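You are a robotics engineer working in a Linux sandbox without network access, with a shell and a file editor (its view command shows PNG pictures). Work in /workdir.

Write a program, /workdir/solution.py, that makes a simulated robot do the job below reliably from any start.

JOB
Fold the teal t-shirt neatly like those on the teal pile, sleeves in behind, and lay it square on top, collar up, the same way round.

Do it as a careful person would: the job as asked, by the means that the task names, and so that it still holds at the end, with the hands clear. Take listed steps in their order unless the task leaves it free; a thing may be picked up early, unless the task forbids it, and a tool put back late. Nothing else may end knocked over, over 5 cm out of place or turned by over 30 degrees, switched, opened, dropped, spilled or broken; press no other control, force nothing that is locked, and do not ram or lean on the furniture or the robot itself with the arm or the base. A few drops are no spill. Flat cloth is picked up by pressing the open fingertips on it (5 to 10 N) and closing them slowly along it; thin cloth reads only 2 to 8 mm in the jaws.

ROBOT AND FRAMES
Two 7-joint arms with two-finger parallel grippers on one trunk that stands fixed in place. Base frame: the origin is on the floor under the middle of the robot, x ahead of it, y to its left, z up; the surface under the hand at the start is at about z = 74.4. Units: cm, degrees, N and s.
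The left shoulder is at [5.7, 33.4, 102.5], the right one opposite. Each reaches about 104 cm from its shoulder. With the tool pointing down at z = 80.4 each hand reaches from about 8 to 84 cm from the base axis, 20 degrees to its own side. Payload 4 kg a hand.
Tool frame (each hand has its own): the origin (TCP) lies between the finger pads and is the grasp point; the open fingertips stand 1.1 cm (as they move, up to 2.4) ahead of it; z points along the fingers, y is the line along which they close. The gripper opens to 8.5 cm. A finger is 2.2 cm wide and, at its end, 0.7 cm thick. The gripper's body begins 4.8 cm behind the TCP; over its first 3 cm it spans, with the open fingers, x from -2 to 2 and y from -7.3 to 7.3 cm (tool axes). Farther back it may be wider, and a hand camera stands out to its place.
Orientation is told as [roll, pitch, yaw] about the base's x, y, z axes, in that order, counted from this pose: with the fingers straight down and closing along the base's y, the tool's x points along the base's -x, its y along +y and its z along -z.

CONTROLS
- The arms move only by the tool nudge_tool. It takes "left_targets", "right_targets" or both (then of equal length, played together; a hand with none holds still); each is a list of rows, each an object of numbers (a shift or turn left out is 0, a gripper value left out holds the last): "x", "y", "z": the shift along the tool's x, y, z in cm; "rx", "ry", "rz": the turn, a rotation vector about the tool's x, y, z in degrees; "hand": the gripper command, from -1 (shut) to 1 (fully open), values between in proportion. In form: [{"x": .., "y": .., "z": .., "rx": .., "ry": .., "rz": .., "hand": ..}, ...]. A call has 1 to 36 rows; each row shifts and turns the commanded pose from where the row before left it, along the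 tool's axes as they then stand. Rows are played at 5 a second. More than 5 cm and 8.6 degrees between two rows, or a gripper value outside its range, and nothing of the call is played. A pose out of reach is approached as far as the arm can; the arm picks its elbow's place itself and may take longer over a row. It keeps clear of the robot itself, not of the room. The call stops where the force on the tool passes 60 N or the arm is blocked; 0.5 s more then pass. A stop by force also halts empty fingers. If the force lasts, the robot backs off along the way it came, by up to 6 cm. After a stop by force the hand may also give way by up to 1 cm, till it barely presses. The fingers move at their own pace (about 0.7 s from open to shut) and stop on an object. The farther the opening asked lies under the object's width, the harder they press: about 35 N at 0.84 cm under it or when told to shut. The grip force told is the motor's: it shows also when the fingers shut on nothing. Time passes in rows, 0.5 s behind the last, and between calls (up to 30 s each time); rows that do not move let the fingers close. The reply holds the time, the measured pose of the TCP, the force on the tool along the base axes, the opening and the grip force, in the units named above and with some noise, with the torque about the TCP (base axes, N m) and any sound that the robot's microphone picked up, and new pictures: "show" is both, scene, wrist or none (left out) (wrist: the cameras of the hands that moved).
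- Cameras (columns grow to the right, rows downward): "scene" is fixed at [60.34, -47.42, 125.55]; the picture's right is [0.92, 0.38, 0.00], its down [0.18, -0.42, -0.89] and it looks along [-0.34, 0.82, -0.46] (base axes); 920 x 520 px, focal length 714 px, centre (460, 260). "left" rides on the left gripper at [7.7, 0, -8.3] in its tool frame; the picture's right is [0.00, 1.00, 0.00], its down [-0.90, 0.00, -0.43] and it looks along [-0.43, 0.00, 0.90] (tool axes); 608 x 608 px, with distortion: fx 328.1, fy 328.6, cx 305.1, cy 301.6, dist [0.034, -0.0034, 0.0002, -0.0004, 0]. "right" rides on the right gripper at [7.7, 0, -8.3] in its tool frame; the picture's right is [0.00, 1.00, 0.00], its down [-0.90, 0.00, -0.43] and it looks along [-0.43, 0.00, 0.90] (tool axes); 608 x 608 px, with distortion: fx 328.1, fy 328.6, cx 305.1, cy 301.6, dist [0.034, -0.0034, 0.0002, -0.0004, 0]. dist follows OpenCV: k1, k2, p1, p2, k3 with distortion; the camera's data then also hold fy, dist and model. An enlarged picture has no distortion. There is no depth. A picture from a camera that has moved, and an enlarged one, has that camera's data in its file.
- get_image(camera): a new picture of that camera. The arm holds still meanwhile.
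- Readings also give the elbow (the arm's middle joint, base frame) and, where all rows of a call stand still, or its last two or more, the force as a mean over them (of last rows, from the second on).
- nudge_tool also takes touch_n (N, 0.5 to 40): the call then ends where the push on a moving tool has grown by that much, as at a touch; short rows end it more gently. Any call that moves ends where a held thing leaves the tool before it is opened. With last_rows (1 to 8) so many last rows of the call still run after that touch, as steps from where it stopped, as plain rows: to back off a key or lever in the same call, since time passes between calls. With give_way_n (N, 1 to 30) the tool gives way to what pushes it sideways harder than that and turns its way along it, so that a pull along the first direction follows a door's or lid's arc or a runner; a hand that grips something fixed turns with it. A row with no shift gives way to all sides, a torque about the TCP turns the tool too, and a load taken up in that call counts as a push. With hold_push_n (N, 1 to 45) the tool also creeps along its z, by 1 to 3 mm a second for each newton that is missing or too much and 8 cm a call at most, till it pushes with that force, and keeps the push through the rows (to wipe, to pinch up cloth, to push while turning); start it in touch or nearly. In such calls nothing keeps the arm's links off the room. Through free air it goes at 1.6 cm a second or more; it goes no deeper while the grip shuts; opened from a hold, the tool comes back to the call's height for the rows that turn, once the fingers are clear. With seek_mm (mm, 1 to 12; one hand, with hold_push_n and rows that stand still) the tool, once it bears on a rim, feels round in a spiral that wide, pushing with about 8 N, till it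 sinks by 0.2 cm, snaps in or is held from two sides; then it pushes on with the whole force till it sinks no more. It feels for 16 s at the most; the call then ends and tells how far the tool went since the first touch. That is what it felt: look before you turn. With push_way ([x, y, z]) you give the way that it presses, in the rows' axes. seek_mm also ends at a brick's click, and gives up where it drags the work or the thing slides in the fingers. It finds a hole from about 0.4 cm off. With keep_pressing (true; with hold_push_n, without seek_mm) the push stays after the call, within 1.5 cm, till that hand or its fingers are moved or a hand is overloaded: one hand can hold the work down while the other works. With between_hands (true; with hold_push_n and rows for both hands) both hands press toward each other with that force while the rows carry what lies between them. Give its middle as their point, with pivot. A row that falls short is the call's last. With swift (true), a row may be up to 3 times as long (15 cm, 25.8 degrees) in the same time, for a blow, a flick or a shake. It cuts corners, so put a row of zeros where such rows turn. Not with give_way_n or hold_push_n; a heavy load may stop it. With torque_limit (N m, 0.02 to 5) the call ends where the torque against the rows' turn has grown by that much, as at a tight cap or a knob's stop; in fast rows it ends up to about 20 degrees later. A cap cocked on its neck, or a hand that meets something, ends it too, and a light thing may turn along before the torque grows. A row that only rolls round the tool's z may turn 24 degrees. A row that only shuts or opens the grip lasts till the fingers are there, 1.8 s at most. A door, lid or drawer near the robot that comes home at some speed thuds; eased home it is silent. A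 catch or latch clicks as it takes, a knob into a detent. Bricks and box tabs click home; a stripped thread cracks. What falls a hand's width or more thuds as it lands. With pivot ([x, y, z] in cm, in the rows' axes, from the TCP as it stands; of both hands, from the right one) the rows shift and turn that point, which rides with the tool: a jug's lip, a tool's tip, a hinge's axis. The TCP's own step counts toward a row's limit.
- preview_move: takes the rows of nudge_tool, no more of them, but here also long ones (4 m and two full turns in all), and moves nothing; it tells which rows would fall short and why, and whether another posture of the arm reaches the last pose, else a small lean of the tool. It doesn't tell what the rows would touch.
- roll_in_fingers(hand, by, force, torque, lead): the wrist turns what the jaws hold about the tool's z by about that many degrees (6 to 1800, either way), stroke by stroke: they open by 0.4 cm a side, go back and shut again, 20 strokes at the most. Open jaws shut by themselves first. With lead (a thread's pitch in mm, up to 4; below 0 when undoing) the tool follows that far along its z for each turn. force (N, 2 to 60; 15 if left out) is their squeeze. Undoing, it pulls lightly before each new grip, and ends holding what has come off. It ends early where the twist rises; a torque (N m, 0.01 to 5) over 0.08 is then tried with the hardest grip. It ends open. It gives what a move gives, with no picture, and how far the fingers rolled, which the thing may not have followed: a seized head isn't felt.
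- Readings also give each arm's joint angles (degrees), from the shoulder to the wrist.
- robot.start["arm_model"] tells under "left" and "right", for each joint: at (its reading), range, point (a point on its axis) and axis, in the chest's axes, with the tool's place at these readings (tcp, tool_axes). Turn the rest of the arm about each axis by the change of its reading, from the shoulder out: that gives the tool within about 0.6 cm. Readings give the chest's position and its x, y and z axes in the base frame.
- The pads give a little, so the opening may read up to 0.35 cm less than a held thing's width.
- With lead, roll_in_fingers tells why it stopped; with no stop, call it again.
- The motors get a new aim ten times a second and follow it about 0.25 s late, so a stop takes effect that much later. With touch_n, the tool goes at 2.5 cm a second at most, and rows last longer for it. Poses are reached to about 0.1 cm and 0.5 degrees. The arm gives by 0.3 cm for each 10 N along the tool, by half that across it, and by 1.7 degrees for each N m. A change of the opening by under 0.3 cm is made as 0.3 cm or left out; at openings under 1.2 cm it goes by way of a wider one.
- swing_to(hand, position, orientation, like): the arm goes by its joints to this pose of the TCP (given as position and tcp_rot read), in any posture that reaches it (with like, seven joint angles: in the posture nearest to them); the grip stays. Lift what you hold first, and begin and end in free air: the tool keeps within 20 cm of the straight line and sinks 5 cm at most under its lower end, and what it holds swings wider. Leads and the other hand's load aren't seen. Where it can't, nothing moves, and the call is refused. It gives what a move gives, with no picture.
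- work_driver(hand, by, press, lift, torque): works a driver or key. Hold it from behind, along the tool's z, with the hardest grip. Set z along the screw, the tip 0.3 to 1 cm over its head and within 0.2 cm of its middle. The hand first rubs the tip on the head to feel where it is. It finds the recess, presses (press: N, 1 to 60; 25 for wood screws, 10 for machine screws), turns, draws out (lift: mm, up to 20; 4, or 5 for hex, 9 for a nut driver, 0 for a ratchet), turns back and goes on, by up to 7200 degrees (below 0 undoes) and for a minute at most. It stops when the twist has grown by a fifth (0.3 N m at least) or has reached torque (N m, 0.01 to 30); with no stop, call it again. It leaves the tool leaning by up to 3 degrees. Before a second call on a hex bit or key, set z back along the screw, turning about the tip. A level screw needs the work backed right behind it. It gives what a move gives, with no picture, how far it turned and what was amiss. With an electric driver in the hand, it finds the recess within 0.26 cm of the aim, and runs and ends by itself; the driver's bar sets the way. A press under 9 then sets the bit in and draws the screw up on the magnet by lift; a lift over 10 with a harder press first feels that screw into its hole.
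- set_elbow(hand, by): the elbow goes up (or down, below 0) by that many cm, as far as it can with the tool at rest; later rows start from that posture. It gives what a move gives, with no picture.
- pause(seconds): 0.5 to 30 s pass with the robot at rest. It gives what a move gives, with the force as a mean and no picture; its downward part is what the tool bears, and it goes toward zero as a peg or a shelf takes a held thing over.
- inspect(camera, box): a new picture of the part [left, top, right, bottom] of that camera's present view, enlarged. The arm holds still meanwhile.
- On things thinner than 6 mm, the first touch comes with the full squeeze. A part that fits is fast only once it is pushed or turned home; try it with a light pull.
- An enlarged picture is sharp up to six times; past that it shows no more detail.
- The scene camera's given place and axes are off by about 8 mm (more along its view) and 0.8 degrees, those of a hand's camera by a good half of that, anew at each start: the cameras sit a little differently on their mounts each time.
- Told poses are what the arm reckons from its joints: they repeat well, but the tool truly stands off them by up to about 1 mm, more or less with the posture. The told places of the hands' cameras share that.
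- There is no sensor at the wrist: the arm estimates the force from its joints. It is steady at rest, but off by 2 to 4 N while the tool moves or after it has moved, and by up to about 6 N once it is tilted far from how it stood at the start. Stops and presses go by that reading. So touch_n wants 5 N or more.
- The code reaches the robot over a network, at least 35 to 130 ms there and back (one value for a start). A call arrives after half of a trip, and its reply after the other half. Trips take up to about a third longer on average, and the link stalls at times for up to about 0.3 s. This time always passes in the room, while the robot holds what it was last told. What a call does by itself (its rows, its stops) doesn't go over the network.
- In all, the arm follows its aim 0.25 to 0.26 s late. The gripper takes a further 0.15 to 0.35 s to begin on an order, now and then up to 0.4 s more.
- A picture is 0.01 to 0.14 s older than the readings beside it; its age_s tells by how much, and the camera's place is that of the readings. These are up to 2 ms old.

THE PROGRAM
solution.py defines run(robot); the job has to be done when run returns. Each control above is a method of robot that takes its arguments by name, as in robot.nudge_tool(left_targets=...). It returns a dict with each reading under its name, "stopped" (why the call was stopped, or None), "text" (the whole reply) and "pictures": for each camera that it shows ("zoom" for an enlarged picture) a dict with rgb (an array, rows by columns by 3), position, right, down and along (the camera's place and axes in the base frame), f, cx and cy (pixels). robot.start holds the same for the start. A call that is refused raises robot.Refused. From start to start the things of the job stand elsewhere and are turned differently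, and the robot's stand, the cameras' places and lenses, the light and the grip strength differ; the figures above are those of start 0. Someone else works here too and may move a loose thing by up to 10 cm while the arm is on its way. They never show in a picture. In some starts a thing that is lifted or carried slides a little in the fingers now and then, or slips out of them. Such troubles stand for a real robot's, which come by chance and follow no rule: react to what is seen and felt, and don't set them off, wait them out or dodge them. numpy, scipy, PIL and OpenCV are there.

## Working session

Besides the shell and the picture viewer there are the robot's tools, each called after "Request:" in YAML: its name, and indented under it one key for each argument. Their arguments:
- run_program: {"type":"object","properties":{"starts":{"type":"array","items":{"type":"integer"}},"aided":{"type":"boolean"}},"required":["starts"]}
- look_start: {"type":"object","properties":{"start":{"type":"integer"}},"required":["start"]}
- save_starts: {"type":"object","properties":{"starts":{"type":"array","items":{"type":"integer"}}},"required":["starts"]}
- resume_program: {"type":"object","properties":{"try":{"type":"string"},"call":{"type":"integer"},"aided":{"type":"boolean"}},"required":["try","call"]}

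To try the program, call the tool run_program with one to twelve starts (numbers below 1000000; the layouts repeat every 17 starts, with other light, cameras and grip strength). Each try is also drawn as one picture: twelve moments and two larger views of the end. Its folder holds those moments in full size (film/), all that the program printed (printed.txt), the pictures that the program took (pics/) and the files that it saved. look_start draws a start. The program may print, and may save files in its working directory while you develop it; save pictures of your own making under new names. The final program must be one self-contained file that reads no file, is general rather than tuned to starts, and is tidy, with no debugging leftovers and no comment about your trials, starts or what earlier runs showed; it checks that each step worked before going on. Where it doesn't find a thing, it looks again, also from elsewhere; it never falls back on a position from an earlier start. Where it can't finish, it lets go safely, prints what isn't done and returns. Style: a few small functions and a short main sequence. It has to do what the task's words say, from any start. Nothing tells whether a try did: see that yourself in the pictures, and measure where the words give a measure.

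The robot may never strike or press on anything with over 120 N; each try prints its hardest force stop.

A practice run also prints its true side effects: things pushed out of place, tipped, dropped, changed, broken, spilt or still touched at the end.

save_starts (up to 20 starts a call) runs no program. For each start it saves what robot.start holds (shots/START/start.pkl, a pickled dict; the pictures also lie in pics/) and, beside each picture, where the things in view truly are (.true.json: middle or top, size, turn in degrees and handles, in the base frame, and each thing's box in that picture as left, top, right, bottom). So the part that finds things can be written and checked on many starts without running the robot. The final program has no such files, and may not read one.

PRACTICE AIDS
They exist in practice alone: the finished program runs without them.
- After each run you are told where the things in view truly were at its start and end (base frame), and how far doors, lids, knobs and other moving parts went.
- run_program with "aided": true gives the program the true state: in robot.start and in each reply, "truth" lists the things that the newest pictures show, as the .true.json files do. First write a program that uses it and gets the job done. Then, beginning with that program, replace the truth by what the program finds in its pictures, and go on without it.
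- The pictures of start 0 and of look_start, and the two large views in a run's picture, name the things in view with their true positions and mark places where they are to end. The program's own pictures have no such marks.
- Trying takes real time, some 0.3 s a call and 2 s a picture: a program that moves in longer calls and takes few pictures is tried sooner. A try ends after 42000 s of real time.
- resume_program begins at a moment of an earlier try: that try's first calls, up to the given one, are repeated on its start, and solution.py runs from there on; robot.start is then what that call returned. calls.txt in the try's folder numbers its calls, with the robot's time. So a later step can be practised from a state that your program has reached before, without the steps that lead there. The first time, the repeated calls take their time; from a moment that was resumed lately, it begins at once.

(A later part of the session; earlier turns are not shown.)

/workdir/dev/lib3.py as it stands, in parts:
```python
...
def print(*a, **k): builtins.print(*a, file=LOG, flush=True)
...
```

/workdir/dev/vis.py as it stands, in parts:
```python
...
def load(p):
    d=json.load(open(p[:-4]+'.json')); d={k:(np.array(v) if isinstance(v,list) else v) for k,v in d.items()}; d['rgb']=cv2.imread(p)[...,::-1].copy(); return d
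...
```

```bash
cd /workdir; cat dev/lib3.py dev/lib4.py dev/e9.py
```

```text
import builtins
LOG = open('log.txt', 'w')
def print(*a, **k): builtins.print(*a, file=LOG, flush=True)
say = builtins.print
LIKE = [-40, 55, -90, 85, 55, 95, 133]
S = {'left': 1, 'right': -1}
def about(axis, deg): return Rot.from_rotvec(np.asarray(axis) * deg, degrees=True).as_matrix()
def tipof(R): return np.array([-1.1 * np.sign(round(R[2, 0], 1)), 0, 2.4])
TIP = np.array([-1.1, 0, 2.4])
def pose(p, R): return p - R @ TIP, R
def go(A, paths, **kw):
    r = A.go(paths, **kw)
    for h in paths:
        e = np.linalg.norm(A.pos(h) - paths[h][-1][0])
        if e > 1:
            print('   !!! SHORT', h, round(e, 1), r[h + '_joint angles'], r['text']); say('SHORT', h, round(e, 1), r['time_s'])
    return r
def over(h, p, D, yaw):
    R = ori(yaw + 90 * S[h], 25.5); return p + D * Z - R @ np.array([7.7, 0, -8.3]), R
KEEP = []
def keep(A, tag, r, F):
    KEEP.append(dict(tag=tag, F=F, truth=A.truth, pics={k: v for k, v in r['pictures'].items()}, t=r['time_s']))
    pickle.dump(KEEP, open('keep.pkl', 'wb')); print(tag); tell(A, F)
def view(A, F, tag):
    hem, u, v, yaw = F; c, pu, pv, pa = pile(A)
    r = go(A, {'left': [over('left', hem + 22 * u + 3 * v, 40, yaw)], 'right': [over('right', c, 30, 0)]}, show='both', grip=1, step=4.9, turn=8.5); keep(A, tag, r, F)
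def ready(A):
    todo = sorted(HANDS, key=lambda h: np.abs(np.array(A.last[h + '_joint angles']) - LIKE).max())
    for x, y, z in ((48, 28, 100), (45, 35, 108), (40, 30, 105), (52, 38, 104)):
        for h in list(todo):
            try: A.note(A.robot.swing_to(hand=h, position=[x, y * S[h], z], orientation=[0, 0, 0], like=LIKE), 'swing'); todo.remove(h)
            except A.robot.Refused as e: say('refused', h, x, e)
def side(A, F, s, uf, vf, vn, w0, ups, downs, un=3, roll=0):
    """ups, downs: rows of (far outward, far height, near outward, near height)"""
    hem, u, v, yaw = F
    far, near = HANDS if (hem + 33.5 * u)[1] > 0 else HANDS[::-1]
    P = {far: hem + uf * u + vf * v, near: hem + un * u + vn * v}; R = {far: ori(yaw, -10), near: ori(yaw)}
    P = {h: P[h] - R[h] @ tipof(R[h]) for h in HANDS}
    go(A, {h: [(P[h] + 10 * Z + 10 * S[h] * v, R[h]), (P[h] + 4 * Z, None), (P[h] + .3 * Z, None)] for h in HANDS}, grip=opening(w0), step=4.9, turn=8.5)
    pinch(A, HANDS, w0)
    def way(pts):
        out = {far: [], near: []}; L = uf - un
        for a, b, c, d in pts:
            du = (L - np.sqrt(L * L - (a - c) ** 2 - (b - d) ** 2)) / 2 - .1
            for h, p in ((far, P[far] + s * a * v + b * Z - du * u), (near, P[near] + s * c * v + d * Z + du * u)):
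                Q = about(u, -s * roll * (pts is downs or (a, b, c, d) == ups[-1])) @ R[h]
                out[h].append((p + (R[h] - Q) @ tipof(R[h]), Q))
        return out
    keep(A, 'up', go(A, way(ups), step=2.5, show='both'), F)
    go(A, way(downs), step=1.5)
    A.rows('open', **{h + '_targets': [{'hand': opening(2.5)}] for h in HANDS})
    go(A, {h: [(A.pos(h) - 6 * A.rot(h)[:, 2], None), (P[h] + 14 * S[h] * v + 14 * Z, R[h])] for h in HANDS}, step=3)
def edges(A, F):
    hem, u, v, yaw = F
    vs = np.sort((np.array(A.shirt()['corners']) - hem) @ v); return {'left': vs[2:].mean(), 'right': vs[:2].mean()}
def final(A, G):
    c, pu, pv, pa = G
    A.rows('open', **{h + '_targets': [{'hand': opening(3)}] for h in HANDS})
    go(A, {h: [(A.pos(h) - 5 * A.rot(h)[:, 2], None), (A.pos(h) + 10 * Z + 6 * S[h] * pv, None)] for h in HANDS}, step=2)
    keep(A, 'end', go(A, {'left': [(c + 24 * pv + 1 * Z, ori(pa + 90, 70))], 'right': [over('right', c, 30, 0)]}, grip=1, show='both'), G)
def pile_way(G, T, half):
    c, pu, pv, pa = G
    def at(h, a, b, ph):
        while True:
            p = pose(c + half * S[h] * pv + a * pu + b * Z, about(pv, -ph) @ ori(pa + 90 * S[h], T[h]))
            if ph >= 85 or stretch(h, *p) < 70: return p
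            ph += 5
    return lambda *pts: {h: [at(h, *p) for p in pts] for h in HANDS}
def cross_pinch(A, F, ug, w0, inset, T):
    hem, u, v, yaw = F; edge = edges(A, F); R = {h: ori(yaw + 90 * S[h], T[h]) for h in HANDS}
    P = {h: hem + ug * u + (edge[h] - inset * S[h]) * v for h in HANDS}
    go(A, {h: [pose(P[h] + 10 * S[h] * v + 12 * Z, R[h]), pose(P[h] + 4 * Z, R[h]), pose(P[h] + .5 * Z, R[h])] for h in HANDS}, grip=opening(w0), step=4.9)
    t = np.radians((T['left'] + T['right']) / 2)
    keep(A, 'pinched', pinch(A, HANDS, w0, show='both', push_way=[-np.sin(t), 0, np.cos(t)]), F)
    return P, R
def half_A(A, F, w0, inset, ug=19, spread=.2, aend=-8, ph1=0, T=(40, 20)):
    hem, u, v, yaw = F; G = pile(A); T = dict(zip(HANDS, T))
    P, R = cross_pinch(A, F, ug, w0, inset, T); way = pile_way(G, T, (P['left'] - P['right']) @ v / 2 + spread)
    go(A, {h: [pose(P[h] + spread * S[h] * v + a * u + b * Z, about(v, -ph) @ R[h]) for a, b, ph in ((1, 4, 0), (4, 16, 10), (4, 26, 15))] for h in HANDS}, step=2.5)
    keep(A, 'hover', go(A, way((13, 21, 15)), step=3, turn=6, show='both'), G)
    go(A, way((13, 13.5, 15), (9.5, 13.5, 15), (3.5, 8, ph1), (-2, 3, ph1), (aend, 1.2, ph1)), step=1.5, turn=5)
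    final(A, G)
def half_B(A, F, w0, inset, ug=35):
    hem, u, v, yaw = F; G = pile(A); T = {'left': 35, 'right': 25}
    P, R = cross_pinch(A, F, ug, w0, inset, T); way = pile_way(G, T, (P['left'] - P['right']) @ v / 2 + .3)
    go(A, {h: [pose(P[h] + .3 * S[h] * v + a * u + b * Z, about(v, -ph) @ R[h]) for a, b, ph in ((-2, 4, 0), (-14, 25, 20), (-14, 43, 40))] for h in HANDS}, step=3)
    keep(A, 'hover', go(A, way((13, 37, 40), (13, 30.5, 40), (9.5, 30.5, 40)), step=2, turn=6, show='both'), G)
    keep(A, 'mid', go(A, way((4, 27, 20), (-8, 16.5, 0)), step=1.5, turn=6, show='both'), G)
    go(A, way((-5, 14, 0), (0, 9, 0), (4, 3, 0), (4.7, 1.2, 0)), step=1.5, turn=5)
    final(A, G)
LAY = {0: (1, 16.3), 1: (.2, 3.4), 2: (7.9, 11.2), 3: (-1.3, 6.1), 4: (2.9, -10.6), 5: (9.2, .5), 6: (-9.2, 8.2), 7: (-.8, 8.6), 8: (20, -4.4), 9: (1.4, 12), 10: (13.8, -14.4), 11: (.2, -3.8), 12: (-3.6, 15.7), 13: (17.4, 10.7), 14: (-3.9, -7.8), 15: (-8.7, 15), 16: (16.7, -12.2)}
def half_table(A, F, H, f, drag, w0=4, inset=1.8, ug=19, ph1=20):
    hem, u, v, yaw = F; T = {'left': 33, 'right': 33}
    P, R = cross_pinch(A, F, ug, w0, inset, T)
    def way(*pts): return {h: [pose(P[h] + .15 * S[h] * v + a * u + b * Z, about(v, -ph) @ R[h]) for a, b, ph in pts] for h in HANDS}
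    keep(A, 'fwd', go(A, way((2.5, 3.5, 0), (H - 1, H, 0), (f, H, 0)), step=2, show='both'), F)
    go(A, way((H - 4, H, 0), (-2, min(H, 7), 10), (-drag + 2, 3, ph1), (-drag, 1.3, ph1)), step=1.5, turn=5)
    A.rows('open', **{h + '_targets': [{'hand': opening(3)}] for h in HANDS})
    go(A, {h: [(A.pos(h) - 5 * A.rot(h)[:, 2], None), (A.pos(h) + 10 * Z + 6 * S[h] * v, R[h])] for h in HANDS}, step=3)
def shoulders(A, F):
    hem, u, v, yaw = F; sh = A.shirt(); n = (sh['neck'] - hem) @ u
    c = np.array(sh['corners']) - hem; c = c[np.argsort(c @ u)[2:]] @ v
    return n, {'left': c.max(), 'right': c.min()}
def carry_b(A, F, back=3.2, w0=4, inset=1.8):
    hem, u, v, yaw = F; G = pile(A); T = {'left': 42, 'right': 24}
    P, R = cross_pinch(A, F, shoulders(A, F)[0] - back, w0, inset, T); way = pile_way(G, T, (P['left'] - P['right']) @ v / 2 + .15)
    go(A, {h: [pose(P[h] + .15 * S[h] * v + a * u + b * Z, R[h]) for a, b in ((-2, 4), (-10, 16), (-10, 26))] for h in HANDS}, step=2.5)
    keep(A, 'hover', go(A, way((-11, 21, 0)), step=3, turn=6, show='both'), G)
    keep(A, 'laid', go(A, way((-11, 15, 0), (-7, 13, 0), (-1, 7, 0), (3.5, 3, 0), (8.8 - back - 1, 1.3, 0)), step=1.5, turn=5, show='both'), G)
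    final(A, G)
def carry_a(A, F, deep, back=3.4, rolls=(45, 35)):
    hem, u, v, yaw = F; G = pile(A); c, pu, pv, pa = G; n = shoulders(A, F)[0]; edge = edges(A, F); roll = dict(zip(HANDS, rolls))
    P = {h: hem + (n - back) * u + (edge[h] - (deep - .4) * S[h]) * v for h in HANDS}; half = (P['left'] - P['right']) @ v / 2 + .3
    def at(p, R, pitch): return p - R @ np.array([1.1 * (pitch > 0), 0, 2.4]), R
    def rolled(h, a, ax, pitch): return about(ax, -S[h] * roll[h]) @ ori(a, -pitch)
    pitch = {h: next((t for t in range(0, 50, 5) if stretch(h, *at(c + 6 * pu + half * S[h] * pv + 2 * Z, rolled(h, pa, pu, t), t)) < 70), 50) for h in HANDS}; say(pitch)
    w0 = deep + .8
    go(A, {h: [at(P[h] + 12 * S[h] * v + 12 * Z, ori(yaw, -pitch[h]), pitch[h])] for h in HANDS}, grip=opening(w0), step=4.9, turn=8.5)
    for h in HANDS:
        R = ori(yaw, -pitch[h]); p = P[h] + (w0 / 2 - .4) * S[h] * v
        go(A, {h: [at(p + 5 * Z, R, pitch[h]), at(p + .9 * Z, R, pitch[h])]}, step=4)
        ws = np.linspace(w0, 0, 5)[1:]; rows = [{}] * 2
        for w in ws: rows += [{'hand': opening(w)}, {'y': -S[h] * (w0 / 2 - .4) / 4}]
        A.rows('pinch', **{h + '_targets': rows + [{}]}, hold_push_n=7, push_way=(R.T @ -Z).tolist())
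        r = go(A, {h: [at(P[h] + 1.5 * Z, R, pitch[h]), at(P[h] + 1.8 * Z, rolled(h, yaw, u, pitch[h]), pitch[h])]}, show='both')
    keep(A, 'pinched', r, F)
    go(A, {h: [at(P[h] + .3 * S[h] * v + a * u + b * Z, rolled(h, yaw, u, pitch[h]), pitch[h]) for a, b in ((-2, 4), (-8, 16), (-8, 26))] for h in HANDS}, step=2.5)
    def way(*pts): return {h: [at(c + a * pu + half * S[h] * pv + b * Z, rolled(h, pa, pu, pitch[h]), pitch[h]) for a, b in pts] for h in HANDS}
    keep(A, 'hover', go(A, way((-9, 21)), step=3, turn=6, show='both'), G)
    keep(A, 'laid', go(A, way((-9, 15), (-6, 13), (0, 7), (3.5, 3), (8.8 - back, 1.5)), step=1.5, turn=5, show='both'), G)
    A.rows('open', **{h + '_targets': [{'hand': opening(3)}] for h in HANDS})
    go(A, {h: [(A.pos(h) + 5 * S[h] * pv + 2 * Z, None)] for h in HANDS}, step=1.5)
    final(A, G)
def half_C(A, F, w0, inset, lay, rot, spread, ug=18.8):
    hem, u, v, yaw = F; G = pile(A); T = dict(zip(HANDS, (42, 24) if inset < 2 else (45, 30)))
    P, R = cross_pinch(A, F, ug, w0, inset, T); half = (P['left'] - P['right']) @ v / 2
    T2 = {h: T[h] + rot for h in HANDS}; R2 = {h: ori(yaw + 90 * S[h], T2[h]) for h in HANDS}; sp = spread - 1.4 * np.radians(rot)
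    way = pile_way(G, T2, half + sp); way0 = pile_way(G, T, half + .2); L = ug - w0 / 2; aend = -10.1 + w0 / 2
    go(A, {h: [pose(P[h] + sp * S[h] * v + a * u + b * Z, about(v, -ph) @ R2[h]) for a, b, ph in ((1, 6, 0), (4, 16, 0), (4, 26, 0))] for h in HANDS}, step=2.5)
    keep(A, 'hover', go(A, way((12, 21, 0)), step=3, turn=6, show='both'), G)
    if lay == 'arc': pts = (12, L - 1, 0), (4, L - 1, 0), (-2, .72 * L, 0), (aend + 1.5, 6, 0)
    else: pts = (12, L - 1, 0), (7, L - 1, 0), (2, 9, 0), (-3, 4, 0)
    a, b = way(*pts), way0((aend, 1.4, 0))
    keep(A, 'laid', go(A, {h: a[h] + b[h] for h in HANDS}, step=1.5, turn=5, show='both'), G)
    final(A, G)
def strip(A, F, a, b, c, d):
    hem, u, v, yaw = F
    ready(A); view(A, F, 'flat')
    neck = lambda: (A.shirt()['neck'] - hem) @ v
    up1 = [(-3, 4, -3, 4), (-14, 16.5, -11, 13)]
    up2 = [(-1, 5, -1, 5), (-4, 11, -3, 9), (-8, 15, -6, 11), (-14, 15.3, -10, 11.5)]
    down = [(-3.5, 6, -3.5, 6), (1.5, 1.8, 1.5, 1.8), (3, .6, 3, .6)]
    side(A, F, 1, 33, a, b, 3.5, up1, down); view(A, F, 'one'); n = neck()
    side(A, F, -1, 33.5, n - c, n - d, 3.5, up2, down)
    view(A, F, 'two')
def run(robot):
    A = Arms(robot); F = frame(A); hem, u, v, yaw = F
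    lay = min(LAY, key=lambda k: abs(LAY[k][0] - yaw) + abs(LAY[k][1] - hem[1]))
    combos = [(i, l, r, s) for i, s in ((1.5, .2), (3, .2), (2.2, .8)) for l in ('arc', 'peel') for r in (0, 14)]
    cfg = dict(zip((0, 1, 2, 3, 5, 6, 9, 11, 12, 13, 14, 15), combos))[lay]
    say('cfg', *cfg)
    strip(A, F, 6.8, 7.8, 7.5, 8.4)
    half_C(A, F, 5, *cfg)
```

```bash
cd /workdir; cat dev/vis.py dev/an.py dev/an2.py dev/mont.py
```

```text
import json,cv2,numpy as np
def load(p):
    d=json.load(open(p[:-4]+'.json')); d={k:(np.array(v) if isinstance(v,list) else v) for k,v in d.items()}; d['rgb']=cv2.imread(p)[...,::-1].copy(); return d
def project(pic,P):
    d=np.asarray(P,float)-pic['position']; z=d@pic['along']; x=d@pic['right']/z; y=d@pic['down']/z
    if 'dist' in pic:
        k1,k2,p1,p2,k3=pic['dist']; r=x*x+y*y; g=1+k1*r+k2*r*r+k3*r**3
        x,y=x*g+2*p1*x*y+p2*(r+2*x*x),y*g+p1*(r+2*y*y)+2*p2*x*y
        x=np.where(r>3,1e3,x)
    x=np.where(z<1,1e3,x)
    return np.stack([pic['f']*x+pic['cx'],pic.get('fy',pic['f'])*y+pic['cy']],-1)
def ortho(pic,z,c,half=30,res=.1,yaw=0,grid=5):
    a=np.arange(half,-half,-res); U,V=np.meshgrid(a,a,indexing='ij'); t=np.radians(yaw)
    P=np.stack([c[0]+U*np.cos(t)-V*np.sin(t),c[1]+U*np.sin(t)+V*np.cos(t),U*0+z],-1)
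    im=cv2.remap(pic['rgb'],project(pic,P).astype(np.float32),None,cv2.INTER_LINEAR)
    if grid:
        o=im.copy()
        for g in np.arange(-100,100,grid):
            k=int(round((half-g)/res)); cv2.line(o,(k,0),(k,9999),(255,255,0),1); cv2.line(o,(0,k),(9999,k),(255,255,0),1)
            cv2.putText(im,str(g),(k,12),0,.4,(255,0,0)); cv2.putText(im,str(g),(0,k),0,.4,(255,0,0))
        im=cv2.addWeighted(im,.8,o,.2,0)
    return im
import sys,pickle,cv2,numpy as np,glob
sys.path.insert(0,'/workdir/dev')
from vis import *
def o(pic,z,c,yaw,hu,hv,res=.1,box=None):
    U,V=np.meshgrid(np.arange(hu,-hu,-res),np.arange(hv,-hv,-res),indexing='ij'); t=np.radians(yaw)
    P=np.stack([c[0]+U*np.cos(t)-V*np.sin(t),c[1]+U*np.sin(t)+V*np.cos(t),U*0+z],-1)
    pic={k:(np.array(v) if isinstance(v,list) else v) for k,v in pic.items()}
    im=cv2.remap(pic['rgb'],project(pic,P).astype(np.float32),None,cv2.INTER_CUBIC)
    if box: cv2.rectangle(im,(int((hv-box[1])/res),int((hu-box[0])/res)),(int((hv+box[1])/res),int((hu+box[0])/res)),(255,0,0),1)
    return im
def teal(im):
    r,g,b=[im[...,i].astype(float) for i in range(3)]; m=cv2.morphologyEx(((g-r)/(g+r+10)>.12).astype(np.uint8),cv2.MORPH_OPEN,np.ones((3,3)))
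    n,l,s,_=cv2.connectedComponentsWithStats(m); return l==1+np.argmax(s[1:,4])
def widths(k):
    hem,u,v,yaw=k['F']; m=teal(o(k['pics']['left'],hem[2]+1,hem+20*u,yaw,22,16)); n=([t for t in k['truth'] if t['name']=='teal t-shirt'][0]['neck']-hem)@v; out=[]
    for a in (2,10,19,28,35):
        i=np.nonzero(m[int((42-a)*10)])[0]; out.append('%.1f/%.1f'%(16-i[0]*.1-n,16-i[-1]*.1-n) if len(i) else '-')
    return ' '.join(out)
def own(k):
    hem,u,v,yaw=k['F']; sh=[t for t in k['truth'] if t['name']=='teal t-shirt'][0]; M=np.array([u,v,[0,0,1]]); n=M@(sh['neck']-hem)
    return 'own %s neck %s top %.1f'%((((np.array(sh['own_corners'])-hem)@M.T)-[0,n[1],0]).round(1).tolist(),n.round(1),sh['top_z']-hem[2])
if __name__=='__main__':
    tiles=[]
    for d in sys.argv[3:]:
        try: K={k['tag']:k for k in pickle.load(open(d+'/keep.pkl','rb'))}
        except Exception: continue
        cfg=open(d+'/printed.txt').readline().strip(); print(d[5:],cfg); t=[]
        if 'two' in K:
            k=K['two']; hem,u,v,yaw=k['F']; print('  two',widths(k),own(k)); t.append(o(k['pics']['left'],hem[2]+1,hem+20*u,yaw,22.5,13,.15))
        if 'half' in K:
            k=K['half']; hem,u,v,yaw=k['F']; n=np.array([t for t in k['truth'] if t['name']=='teal t-shirt'][0]['neck']); im=o(k['pics']['left'],hem[2]+1.2,n-9*u,yaw,15,12); m=teal(im)
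            print('  half len %.1f'%(np.ptp(np.nonzero(m.sum(1)>3)[0])*.1),'w',np.round([m[int((15-a)*10)].sum()*.1 for a in (-8,-4,0,4)],1),own(k)); t.append(im)
        if 'end' in K:
            k=K['end']; c,u,v,yaw=k['F']; m=teal(o(k['pics']['right'],c[2]+1,c,yaw,15,14)); i,j=np.nonzero(m)
            ws=[np.ptp(np.nonzero(m[int((15-a)*10)])[0])*.1 for a in (-8,-4,0,4)]
            print('  end a %.1f..%.1f v %.1f..%.1f'%(15-i.max()*.1,15-i.min()*.1,14-j.max()*.1,14-j.min()*.1),'w',np.round(ws,1),own(k).split('neck')[1])
            t.append(o(k['pics']['right'],c[2]+1,c,yaw,15,14,.1,(9.95,9))); t.append(cv2.resize(k['pics']['left']['rgb'][0:360,130:480],(290,300)))
        im=np.hstack([x[:300] for x in t]).copy(); cv2.putText(im,d[9:]+' '+cfg,(2,12),0,.45,(255,255,0)); tiles.append(im)
    n=int(sys.argv[2]); W=max(t.shape[1] for t in tiles); tiles=[np.pad(t,((0,0),(0,W-t.shape[1]),(0,0))) for t in tiles]; tiles+=[tiles[0]*0]*(-len(tiles)%n)
    cv2.imwrite(sys.argv[1],np.vstack([np.hstack(tiles[i:i+n]) for i in range(0,len(tiles),n)])[...,::-1])
import sys,re; sys.path.insert(0,'dev')
from an import *
def st(k):
    hem,u,v,yaw=k['F']; sh=[t for t in k['truth'] if t['name']=='teal t-shirt'][0]; M=np.array([u,v,[0,0,1]]); return (np.array(sh['own_corners']+[sh['neck']])-hem)@M.T
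for d in sys.argv[1:]:
    K={k['tag']:k for k in pickle.load(open(d+'/keep.pkl','rb'))}; L=open(d+'/log.txt').read().split('\n'); i=L.index('hover')
    s=[st(K[t]) for t in ('two','pinched','hover','end')]
    print(d[9:],open(d+'/printed.txt').readline().strip()[4:],'hemgap',[round(x[0,1]-x[1,1],1).item() for x in s],'slv',[round(x[3,1]-x[2,1],1).item() for x in s],'hover a',s[2][:,0].round(1),'z',s[2][:,2].round(1),re.findall(r'w\d\.\d+',L[i-1]))
import sys,cv2,numpy as np,glob
# usage: mont.py out cols height files...
out,cols,H=sys.argv[1],int(sys.argv[2]),int(sys.argv[3]); ims=[]
for f in sys.argv[4:]:
    im=cv2.imread(f); im=cv2.resize(im,(int(im.shape[1]*H/im.shape[0]),H),interpolation=cv2.INTER_AREA)
    cv2.putText(im,'/'.join(f.split('/')[-3::2]) if len(set(x.split('/')[1] for x in sys.argv[4:] if '/' in x))>1 else f.split('/')[-1],(4,16),0,.5,(0,255,255),1); ims.append(im)
rows=[np.hstack(ims[i:i+cols]) for i in range(0,len(ims),cols)]
W=max(r.shape[1] for r in rows)
cv2.imwrite(out,np.vstack([np.pad(r,((0,0),(0,W-r.shape[1]),(0,0))) for r in rows]))
```

View /workdir/start0/pics/000_scene.png

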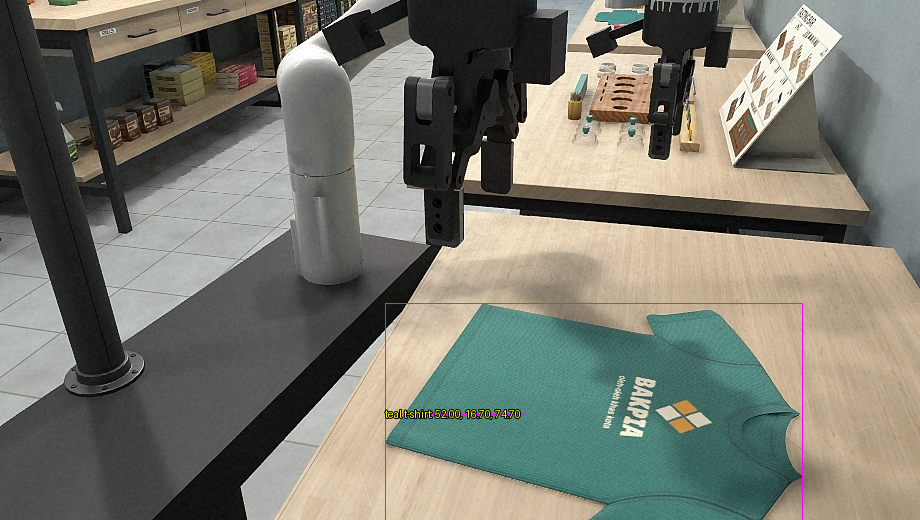

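```bash
cd /workdir; ls runs/011_start71 runs/011_start71/pics; cat runs/011_start71/printed.txt; cat runs/011_start71/log.txt | cut -c1-260; cat shots/0/pics/*scene.true.json | head -c 3500
```

```text
runs/011_start71:
calls.txt
film
film.png
keep.pkl
log.txt
pics
printed.txt
solution.py

runs/011_start71/pics:
000_left.json
000_left.png
000_right.json
000_right.png
000_scene.json
000_scene.png
004_left.json
004_left.png
004_right.json
004_right.png
004_scene.json
004_scene.png
008_left.json
008_left.png
008_right.json
008_right.png
008_scene.json
008_scene.png
013_left.json
013_left.png
013_right.json
013_right.png
013_scene.json
013_scene.png
017_left.json
017_left.png
017_right.json
017_right.png
017_scene.json
017_scene.png
022_left.json
022_left.png
022_right.json
022_right.png
022_scene.json
022_scene.png
024_left.json
024_left.png
024_right.json
024_right.png
024_scene.json
024_scene.png
026_left.json
026_left.png
026_right.json
026_right.png
026_scene.json
026_scene.png
027_left.json
027_left.png
027_right.json
027_right.png
027_scene.json
027_scene.png
030_left.json
030_left.png
030_right.json
030_right.png
030_scene.json
030_scene.png
cfg 1.5 peel 14 0.2
swing      t=2.7 l [47.95, 28.01, 99.94] [0.0, 0.1, 0.1] F[0.0, -0.7, -0.9] w8.53 g0 | r [51.28, -17.96, 101.71] [0.0, -0.1, -0.1] F[-0.2, 0.0, 0.5] w8.53 g0 | 
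swing      t=5.6 l [47.94, 28.0, 99.94] [0.0, 0.1, 0.0] F[0.1, -0.7, -1.1] w8.53 g0 | r [47.98, -28.02, 99.99] [-0.1, -0.1, 0.0] F[0.5, -1.2, 1.6] w8.53 g0 | 
go         t=8.4 l [54.47, 11.86, 103.53] [0.0, 25.4, 88.8] F[-0.3, 0.4, -0.9] w8.53 g0 | r [38.68, -44.07, 99.75] [-0.4, 25.7, -90.4] F[1.4, 0.1, -0.6] w8.53 g0 | 
flat
   TRUE own [[-0.0, 15.1, 0.2], [0.0, -15.1, 0.3], [30.6, -23.0, 0.4], [30.6, 23.0, 0.4]] neck [38.5  0.   0.2] outer [[-0.0, 15.1, 0.2], [0.0, -15.1, 0.3], [30.6, -23.0, 0.4], [30.6, 23.0, 0.4]] top 0.9 1.0
go         t=13.0 l [66.19, 12.1, 77.3] [-0.1, -10.1, -1.6] F[1.1, -0.5, -1.2] w3.47 g0 | r [35.4, 13.74, 76.91] [-0.1, -0.2, -1.0] F[0.0, -1.1, 2.7] w3.54 g1 | 
pinch      t=21.2 l [66.45, 12.09, 77.13] [-0.3, -10.6, -1.5] F[0.0, -0.1, 6.8] w0.41 g11 | r [35.47, 13.76, 77.02] [0.1, -0.6, -1.2] F[0.1, -1.4, 6.3] w0.41 g15 | 
go         t=24.4 l [65.82, -1.92, 92.5] [0.2, -9.5, -1.2] F[-0.7, -0.7, -2.4] w0.41 g11 | r [35.43, 2.83, 89.43] [-0.5, 0.3, -1.2] F[1.4, -1.9, -1.0] w0.41 g14 | 
up
   TRUE own [[0.8, -2.0, 7.4], [1.6, -12.6, 0.3], [30.7, -22.5, 0.2], [30.9, -4.7, 1.6]] neck [38.9 -8.2 10.8] outer [[1.6, -12.6, 0.3], [30.7, -22.5, 0.2], [40.9, -8.6, 6.1], [0.8, -2.0, 7.4]] top 17.1 0.39
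go         t=28.4 l [66.24, 15.13, 77.59] [-0.1, -10.1, -1.1] F[-1.2, 1.1, 0.0] w0.41 g10 | r [35.42, 16.85, 77.42] [0.3, 0.3, -1.3] F[0.9, -0.4, 2.8] w0.41 g14 | 
open       t=30.3 l [66.25, 15.12, 77.57] [-0.1, -10.1, -1.1] F[-1.1, 0.5, -0.4] w2.48 g0 | r [35.37, 16.84, 77.33] [0.3, 0.3, -1.2] F[0.4, 0.5, 1.0] w2.52 g0 | 
go         t=33.6 l [66.45, 26.11, 90.7] [-0.1, -10.1, -1.1] F[0.8, -0.5, -1.2] w2.48 g0 | r [35.06, -0.18, 90.7] [-0.2, -0.2, -1.3] F[0.5, -2.1, 1.6] w2.52 g0 | 
go         t=37.4 l [54.43, 11.97, 103.51] [0.3, 25.4, 88.9] F[-0.3, -0.4, -2.1] w8.53 g0 | r [38.79, -44.0, 99.56] [0.1, 25.7, -90.2] F[-0.1, -0.7, -0.9] w8.53 g0 | 
one
   TRUE own [[-0.1, 5.6, 0.2], [0.1, -10.7, 0.3], [30.7, -18.7, 0.3], [29.6, -2.9, 0.2]] neck [38.3  4.3  0.2] outer [[0.1, -10.7, 0.3], [30.7, -18.7, 0.3], [39.4, 9.5, 0.2], [0.2, 11.5, 1.6]] top 2.0 0.76
go         t=42.0 l [66.34, 2.04, 77.15] [-0.1, -10.1, -1.6] F[-0.4, 1.0, -0.6] w3.47 g0 | r [34.84, 1.74, 77.04] [0.0, 0.0, -1.1] F[1.5, -0.2, 0.9] w3.57 g0 | 
pinch      t=49.8 l [66.58, 2.03, 77.13] [-0.1, -10.0, -1.3] F[-2.3, -1.0, 6.3] w0.41 g11 | r [34.92, 1.8, 77.0] [0.2, 0.2, -1.1] F[2.8, -0.3, 6.7] w0.37 g37 | 
go         t=52.6 l [66.35, 15.97, 91.62] [0.2, -10.2, -1.6] F[-0.1, -1.6, -2.1] w0.37 g11 | r [35.51, 11.88, 87.86] [-0.1, 0.0, -1.1] F[1.2, -2.6, -0.2] w0.37 g38 | 
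up
   TRUE own [[1.0, 4.9, 0.2], [1.1, 4.3, 6.8], [32.4, 5.8, 1.6], [29.9, -4.2, 0.7]] neck [38.4 10.   8.8] outer [[1.1, 4.3, 6.8], [29.9, -4.2, 0.7], [39.4, 10.7, 14.0], [1.3, 10.5, 0.7]] top 16.5 0.3
go         t=56.7 l [66.42, -0.85, 77.5] [0.0, -9.9, -1.3] F[-0.7, 0.7, 2.1] w0.37 g11 | r [35.0, -1.17, 77.36] [0.0, 0.0, -1.2] F[0.9, 0.4, 2.8] w0.37 g37 | 
open       t=58.1 l [66.45, -0.86, 77.42] [0.0, -9.8, -1.3] F[-0.3, -0.2, 1.8] w2.48 g0 | r [34.99, -1.16, 77.27] [0.0, 0.0, -1.6] F[0.9, -1.2, 1.8] w2.45 g0 | 
go         t=60.5 l [66.64, 16.05, 90.87] [-0.1, -9.9, -1.4] F[-1.5, -0.9, -1.9] w2.48 g0 | r [34.98, -12.1, 90.71] [0.0, -0.1, -1.1] F[2.5, -0.5, 0.3] w2.45 g0 | 
go         t=63.6 l [54.39, 11.95, 103.43] [-0.3, 25.4, 89.0] F[0.3, 0.5, -3.1] w8.53 g0 | r [38.67, -44.06, 99.75] [0.0, 25.4, -90.0] F[1.7, -1.5, -0.2] w8.53 g0 | 
two
   TRUE own [[0.2, 3.7, 0.2], [0.6, -3.7, 0.2], [31.3, 4.0, 0.6], [29.9, -4.7, 0.2]] neck [38.1  0.4  0.2] outer [[0.4, 8.8, 1.2], [0.8, -7.7, 1.2], [37.8, -6.9, 1.8], [37.2, 8.9, 0.8]] top 2.7 0.54
go         t=67.4 l [51.31, 13.75, 77.39] [0.0, 41.9, 88.7] F[0.1, 2.4, -1.8] w5.03 g0 | r [51.1, -0.14, 77.44] [-0.1, 24.2, -91.3] F[1.4, -0.8, 0.2] w5.03 g0 | 
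pinch      t=72.4 l [51.49, 13.61, 77.22] [-0.6, 42.4, 88.3] F[0.2, 1.1, 7.5] w0.61 g30 | r [51.15, -0.15, 77.26] [0.1, 24.3, -91.1] F[1.0, -1.5, 7.4] w0.68 g28 | 
pinched
   TRUE own [[2.4, 5.2, 0.2], [2.8, -3.9, 0.2], [29.5, 4.2, 0.6], [28.4, -4.6, 0.2]] neck [35.9  0.2  0.2] outer [[3.2, 9.7, 0.5], [3.3, -8.4, 1.7], [35.6, -7.1, 1.7], [35.1, 8.7, 1.1]] top 3.3 0.48
go         t=76.2 l [55.29, 13.96, 102.15] [1.1, 55.6, 89.6] F[-0.9, 1.7, -4.0] w0.61 g30 | r [54.81, -0.67, 102.5] [-0.1, 37.8, -91.4] F[2.0, 0.8, 0.6] w0.68 g27 | 
go         t=80.6 l [51.32, -34.23, 103.69] [0.1, 55.9, 83.7] F[-0.5, -0.3, -4.0] w0.61 g30 | r [49.88, -48.89, 104.13] [-0.3, 38.1, -96.2] F[0.8, 0.3, -0.3] w0.68 g27 | 
hover
   TRUE own [[10.8, 1.5, 5.0], [10.7, -2.8, 5.2], [13.6, 2.6, 10.1], [10.8, -1.6, 9.4]] neck [13.2 -0.6  4.7] outer [[7.5, -6.4, 5.8], [18.3, -5.5, 6.0], [16.9, 7.6, 6.3], [8.4, 5.3, 5.4]] top 24.3 0.11
go         t=86.0 l [32.09, -32.44, 84.44] [-0.6, 42.2, 83.9] F[0.3, 0.3, -3.2] w0.61 g30 | r [30.56, -46.75, 84.54] [0.3, 24.0, -95.8] F[1.7, -0.9, -0.3] w0.68 g27 | 
laid
   TRUE own [[7.7, 2.3, 0.9], [5.7, -3.4, 2.7], [4.1, 2.3, 2.7], [3.6, -1.7, 1.3]] neck [ 9.  -0.8  0.6] outer [[-7.6, -8.8, 2.2], [8.9, -8.0, 3.1], [8.8, 7.9, 1.0], [-7.6, 8.4, 1.9]] top 4.4 0.26
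open       t=87.3 l [32.09, -32.46, 84.32] [-0.5, 42.2, 83.9] F[0.0, 0.2, -2.1] w2.99 g0 | r [30.57, -46.75, 84.54] [0.3, 24.0, -95.8] F[1.0, -1.3, -0.8] w2.96 g0 | 
go         t=89.3 l [32.71, -26.5, 94.4] [-0.6, 42.2, 83.9] F[-0.3, 0.9, -3.3] w2.99 g0 | r [29.88, -52.69, 94.56] [0.4, 24.0, -95.8] F[0.8, -1.2, -2.3] w2.96 g0 | 
go         t=91.7 l [41.21, -16.83, 81.51] [0.6, 70.0, 84.5] F[-0.3, 2.6, -4.7] w8.53 g0 | r [38.73, -44.1, 99.6] [-0.4, 25.3, -90.1] F[0.1, -0.9, 0.3] w8.53 g0 | 
end
   TRUE own [[7.7, 2.3, 0.7], [6.0, -3.4, 2.5], [4.2, 2.3, 2.7], [3.7, -1.7, 1.3]] neck [ 9.  -0.8  0.3] outer [[-8.7, -9.0, 1.6], [8.3, -8.7, 2.9], [9.0, 7.9, 0.9], [-8.7, 8.3, 2.1]] top 4.4 0.28
{"time_s": 0.0, "things": [{"name": "teal t-shirt", "centre": [52.0, 16.7, 74.7], "corners": [[31.8, 1.2, 74.7], [62.5, -6.2, 74.7], [61.7, 39.9, 74.7], [31.3, 31.4, 74.6]], "top_z": 75.3, "own_corners": [[31.3, 31.4, 74.6], [31.8, 1.2, 74.7], [62.5, -6.2, 74.7], [61.7, 39.9, 74.7]], "lies_open": 1.0, "neck": [70.0, 17.0, 74.6], "box": [385, 303, 802, 520]}, {"name": "folded teal t-shirt", "centre": [52.4, -32.5, 79.5], "size": [18.0, 19.9, 2.0], "yaw": -103.0, "tilt": 0, "foot_top_z": [78.5, 80.5]}, {"name": "folded teal t-shirt", "centre": [51.9, -33.3, 77.5], "size": [18.0, 19.9, 2.0], "yaw": -102.0, "tilt": 0, "foot_top_z": [76.2, 78.7]}, {"name": "folded teal t-shirt", "centre": [52.5, -32.8, 75.4], "size": [18.0, 19.9, 2.0], "yaw": -104.0, "tilt": 0, "foot_top_z": [74.2, 76.7]}]}
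```

```bash
cd /workdir; R=runs/011_start79/pics; python3 dev/mont.py pics/m.png 3 608 $R/004_left.png $R/004_right.png $R/013_left.png $R/022_left.png $R/026_right.png $R/030_right.png
```

```text
(no output)
```

View /workdir/pics/m.png

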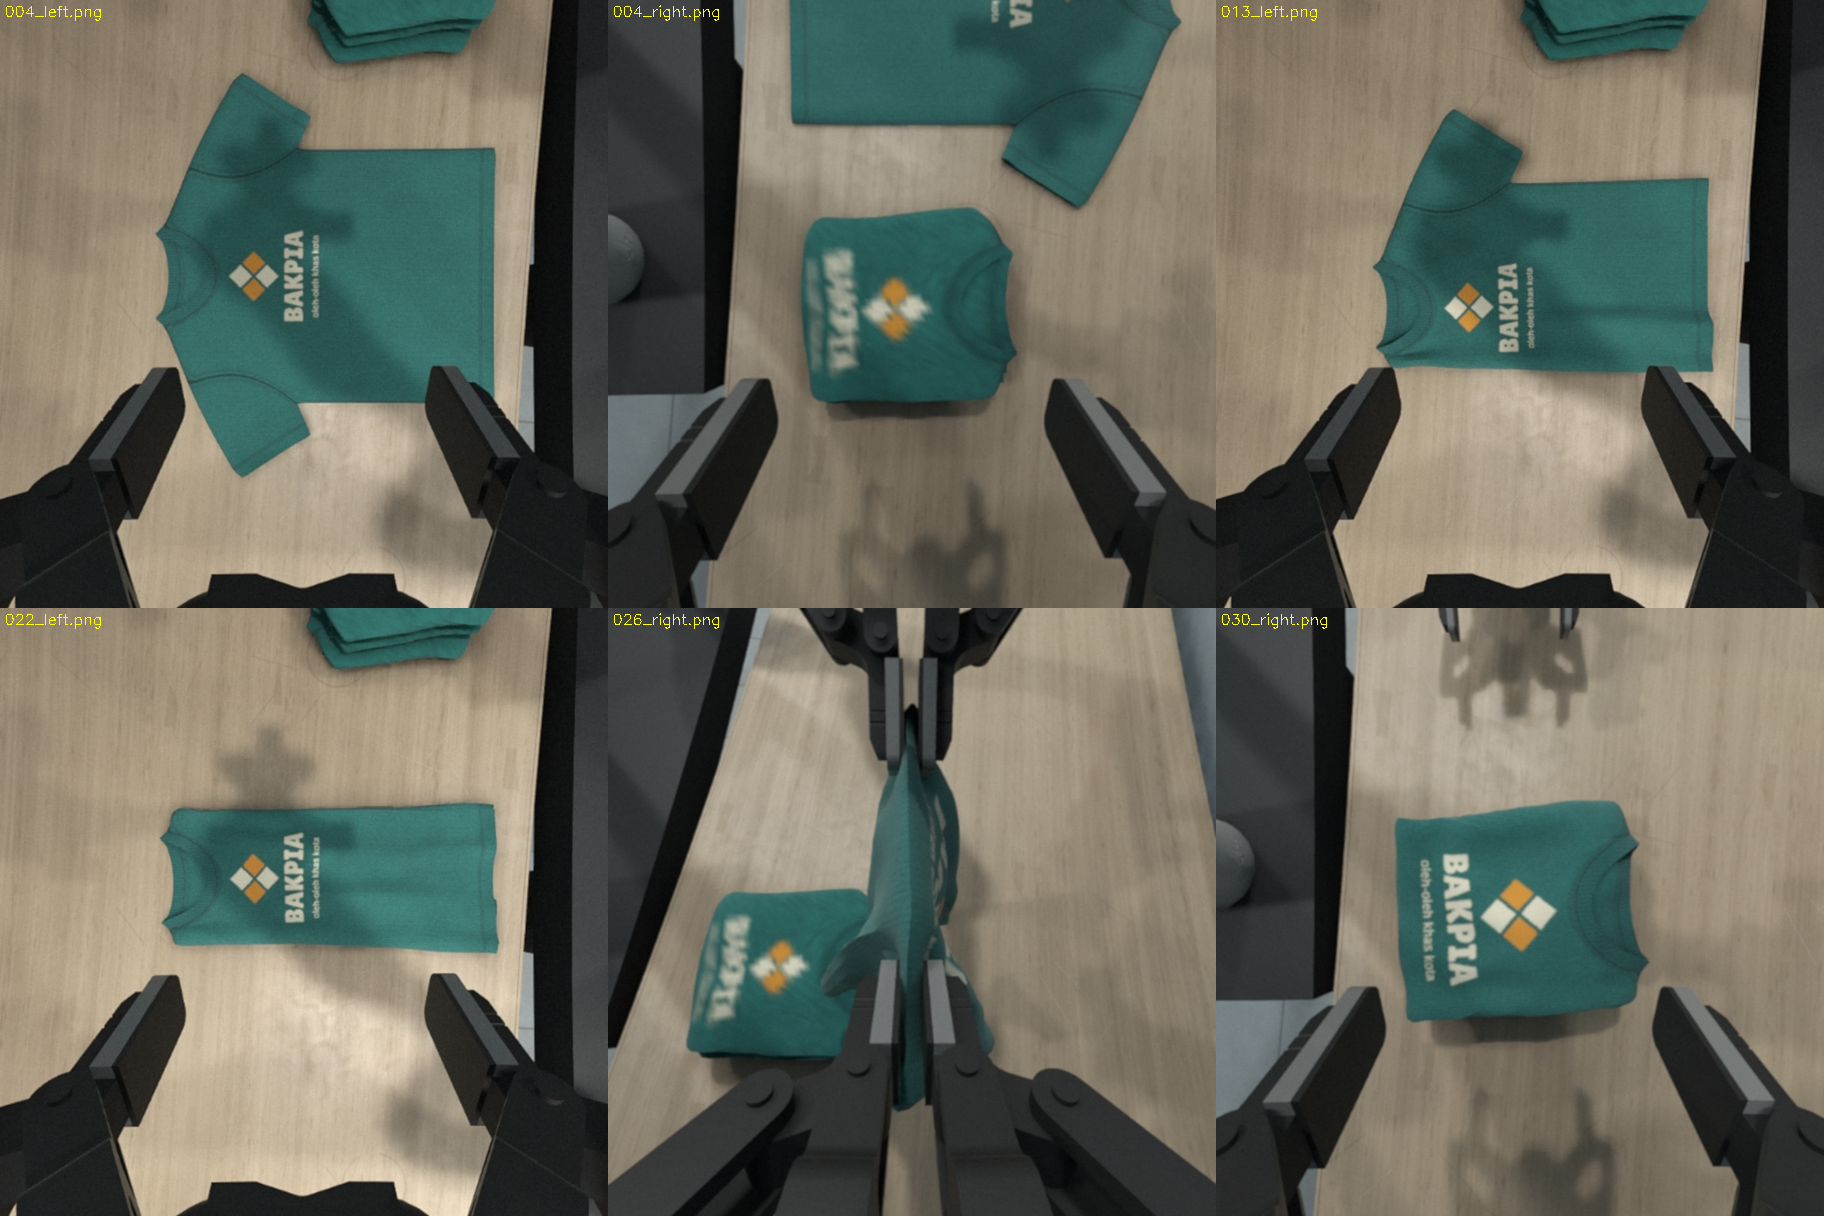

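```bash
cd /workdir; cat > dev/cov.py <<'E'
import numpy as np
from scipy.spatial.transform import Rotation as Rot
def ori(y,p): return Rot.from_euler('xyz',[0,p,y],degrees=True).as_matrix()@np.diag([-1.,1,-1])
t=np.radians(25.5); C=np.array([[0,1,0],[-np.cos(t),0,-np.sin(t)],[-np.sin(t),0,np.cos(t)]]).T
def cam(yaw,lean,D,dx=0,dy=0):
    A=ori(yaw,25.5+lean)@C; return np.array([dx,dy,0])-D*A[:,2],A
def px(c,q,P):
    p,A=c; p=p+A@q[:3]; A=A@Rot.from_rotvec(q[3:6],degrees=True).as_matrix(); d=(P-p)@A; return 328*d[:2]/d[2]
def jac(f,n): return np.array([(f(np.eye(n)[i]*1e-4)-f(np.zeros(n)))/1e-4 for i in range(n)]).T
def test(vs,s=.7):
    cs=[cam(*v) for v in vs]; J=jac(lambda q:np.concatenate([px(c,q[3:],q[:3]) for c in cs]),9)/s
    Cv=np.linalg.inv(J.T@J+np.diag([0,0,0,4,4,1.5,4,4,4]))
    w=cam(90,0,40,-6,3); out=[]
    for P in ([0,0,0],[-25,8,0],[-9,-8,0]):
        K=jac(lambda q:px(w,q[3:],np.array(P)+[0,0,q[2]]),9)*40/328; out.append(np.sqrt(np.diag(K@Cv@K.T)).round(2))
    print(len(vs),'sd',np.sqrt(np.diag(Cv)).round(2),'err',*out)
test([(0,-25,40),(90,25,40),(90,0,40)])
test([(0,-25,40),(90,25,40),(90,0,40,0,18),(90,0,40,-6,3)])
test([(0,-30,30),(90,30,30),(90,0,30,0,18),(90,0,40,-6,3)])
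test([(0,-35,28),(0,-10,28,0,10),(90,30,28),(90,0,30,0,16),(90,0,40,-6,3)])
test([(-30,-30,30),(30,-15,30,-12,0),(90,30,30),(90,0,30,0,16),(90,0,40,-6,3)])
test([(-20,-30,30),(90,30,30),(90,0,30,0,16),(90,0,40,-6,3)])
E
python3 dev/cov.py
python3 - <<'E'
import pickle,numpy as np,json,glob
s=pickle.load(open('/workdir/shots/3/start.pkl','rb')); print({k:v for k,v in s['pictures']['left'].items() if k!='rgb'})
print([k for k in s])
E
grep -h -i "stop\|left the\|slip" /workdir/runs/0*/log.txt /workdir/runs/0*/printed.txt | cut -c1-300 | sort | uniq -c | sort -rn | head -5; grep -h "| [a-zA-Z][a-z][a-z]" /workdir/runs/0*/log.txt /workdir/runs/0*/printed.txt | sed 's/.*| //' | cut -c1-200| sort | uniq -c | sort -rn | head
```

```text
3 sd [0.12 0.11 0.26 0.3  0.29 0.82 0.41 0.41 0.5 ] err [0.19 0.12] [0.41 0.21] [0.15 0.26]
4 sd [0.13 0.12 0.28 0.3  0.28 0.28 0.4  0.41 0.28] err [0.15 0.09] [0.16 0.12] [0.11 0.1 ]
4 sd [0.13 0.13 0.24 0.23 0.23 0.21 0.43 0.34 0.24] err [0.16 0.1 ] [0.17 0.13] [0.13 0.12]
5 sd [0.08 0.08 0.15 0.19 0.2  0.18 0.38 0.32 0.24] err [0.1  0.08] [0.16 0.13] [0.1 0.1]
5 sd [0.07 0.11 0.2  0.21 0.21 0.17 0.38 0.34 0.24] err [0.1 0.1] [0.14 0.09] [0.09 0.11]
4 sd [0.1  0.14 0.25 0.22 0.23 0.2  0.44 0.34 0.26] err [0.13 0.1 ] [0.15 0.13] [0.1  0.13]
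{'position': array([ 40.48,  25.24, 115.76]), 'right': array([ 3.2e-03,  1.0e+00, -9.0e-04]), 'down': array([ 0.9013, -0.0025,  0.4332]), 'along': array([ 0.4332, -0.0021, -0.9013]), 'f': 328.1, 'cx': 305.1, 'cy': 301.6, 'fy': 328.6, 'dist': array([ 0.034 , -0.0034,  0.0002, -0.0004,  0.    ]), 'model': 'radial', 'age_s': 0.021}
['stopped', 'text', 'time_s', 'left_position', 'left_tcp_rot', 'left_ft_force', 'left_wrist_torque', 'left_width', 'left_gripper_force', 'left_joint angles', 'left_elbow', 'right_position', 'right_tcp_rot', 'right_ft_force', 'right_wrist_torque', 'right_width', 'right_gripper_force', 'right_joint angles', 'right_elbow', 'chest position', 'chest axes', 'pictures', 'arm_model']
      1 touch      t=9.6 l [66.81, 28.92, 76.7] [-0.1, 0.1, 1.1] F[-2.0, -1.4, -1.7] w5.04 g0 | r [67.41, 4.87, 76.8] [-0.1, 0.1, 1.0] F[-0.8, -0.8, 2.3] w5.04 g1 | stopped in row 7 (right hand): the force on the tool changed by as much as was asked; the commanded pose now lies on the row's line, as far alo
      1 touch      t=7.6 l [66.82, 28.92, 76.68] [-0.1, 0.1, 1.0] F[-2.0, -1.3, -1.3] w5.04 g0 | r [67.35, 4.84, 78.37] [-0.1, 0.1, 1.0] F[-1.1, -0.6, 0.3] w5.04 g0 | stopped in row 6 (left hand): the force on the tool changed by as much as was asked; the commanded pose now lies on the row's line, as far al
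      1 stopped in row 7 (right hand): the force on the tool changed by as much as was asked; the commanded pose now lies on the row's line, as far along as the tool got
      1 stopped in row 6 (left hand): the force on the tool changed by as much as was asked; the commanded pose now lies on the row's line, as far along as the tool got
      1 go         t=7.6 l [35.63, -2.9, 83.45] [-0.2, 0.0, 13.1] F[1.4, 0.7, -0.3] w0.00 g26 | r [59.47, -4.31, 84.2] [0.0, 0.0, 12.3] F[-1.0, -0.2, -1.7] w0.00 g23 | stopped in row 1 (left hand): the arm was blocked (arm near the other arm); the commanded pose is now the measured one
      1 stopped in row 7 (right hand): the force on the tool changed by as much as was asked; the commanded pose now lies on the row's line, as far along as the tool got
      1 stopped in row 6 (left hand): the force on the tool changed by as much as was asked; the commanded pose now lies on the row's line, as far along as the tool got
      1 stopped in row 2 (left hand): the arm was blocked (arm near the other arm); the commanded pose is now the measured one
      1 stopped in row 1 (left hand): the arm was blocked (arm near the other arm); the commanded pose is now the measured one
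```

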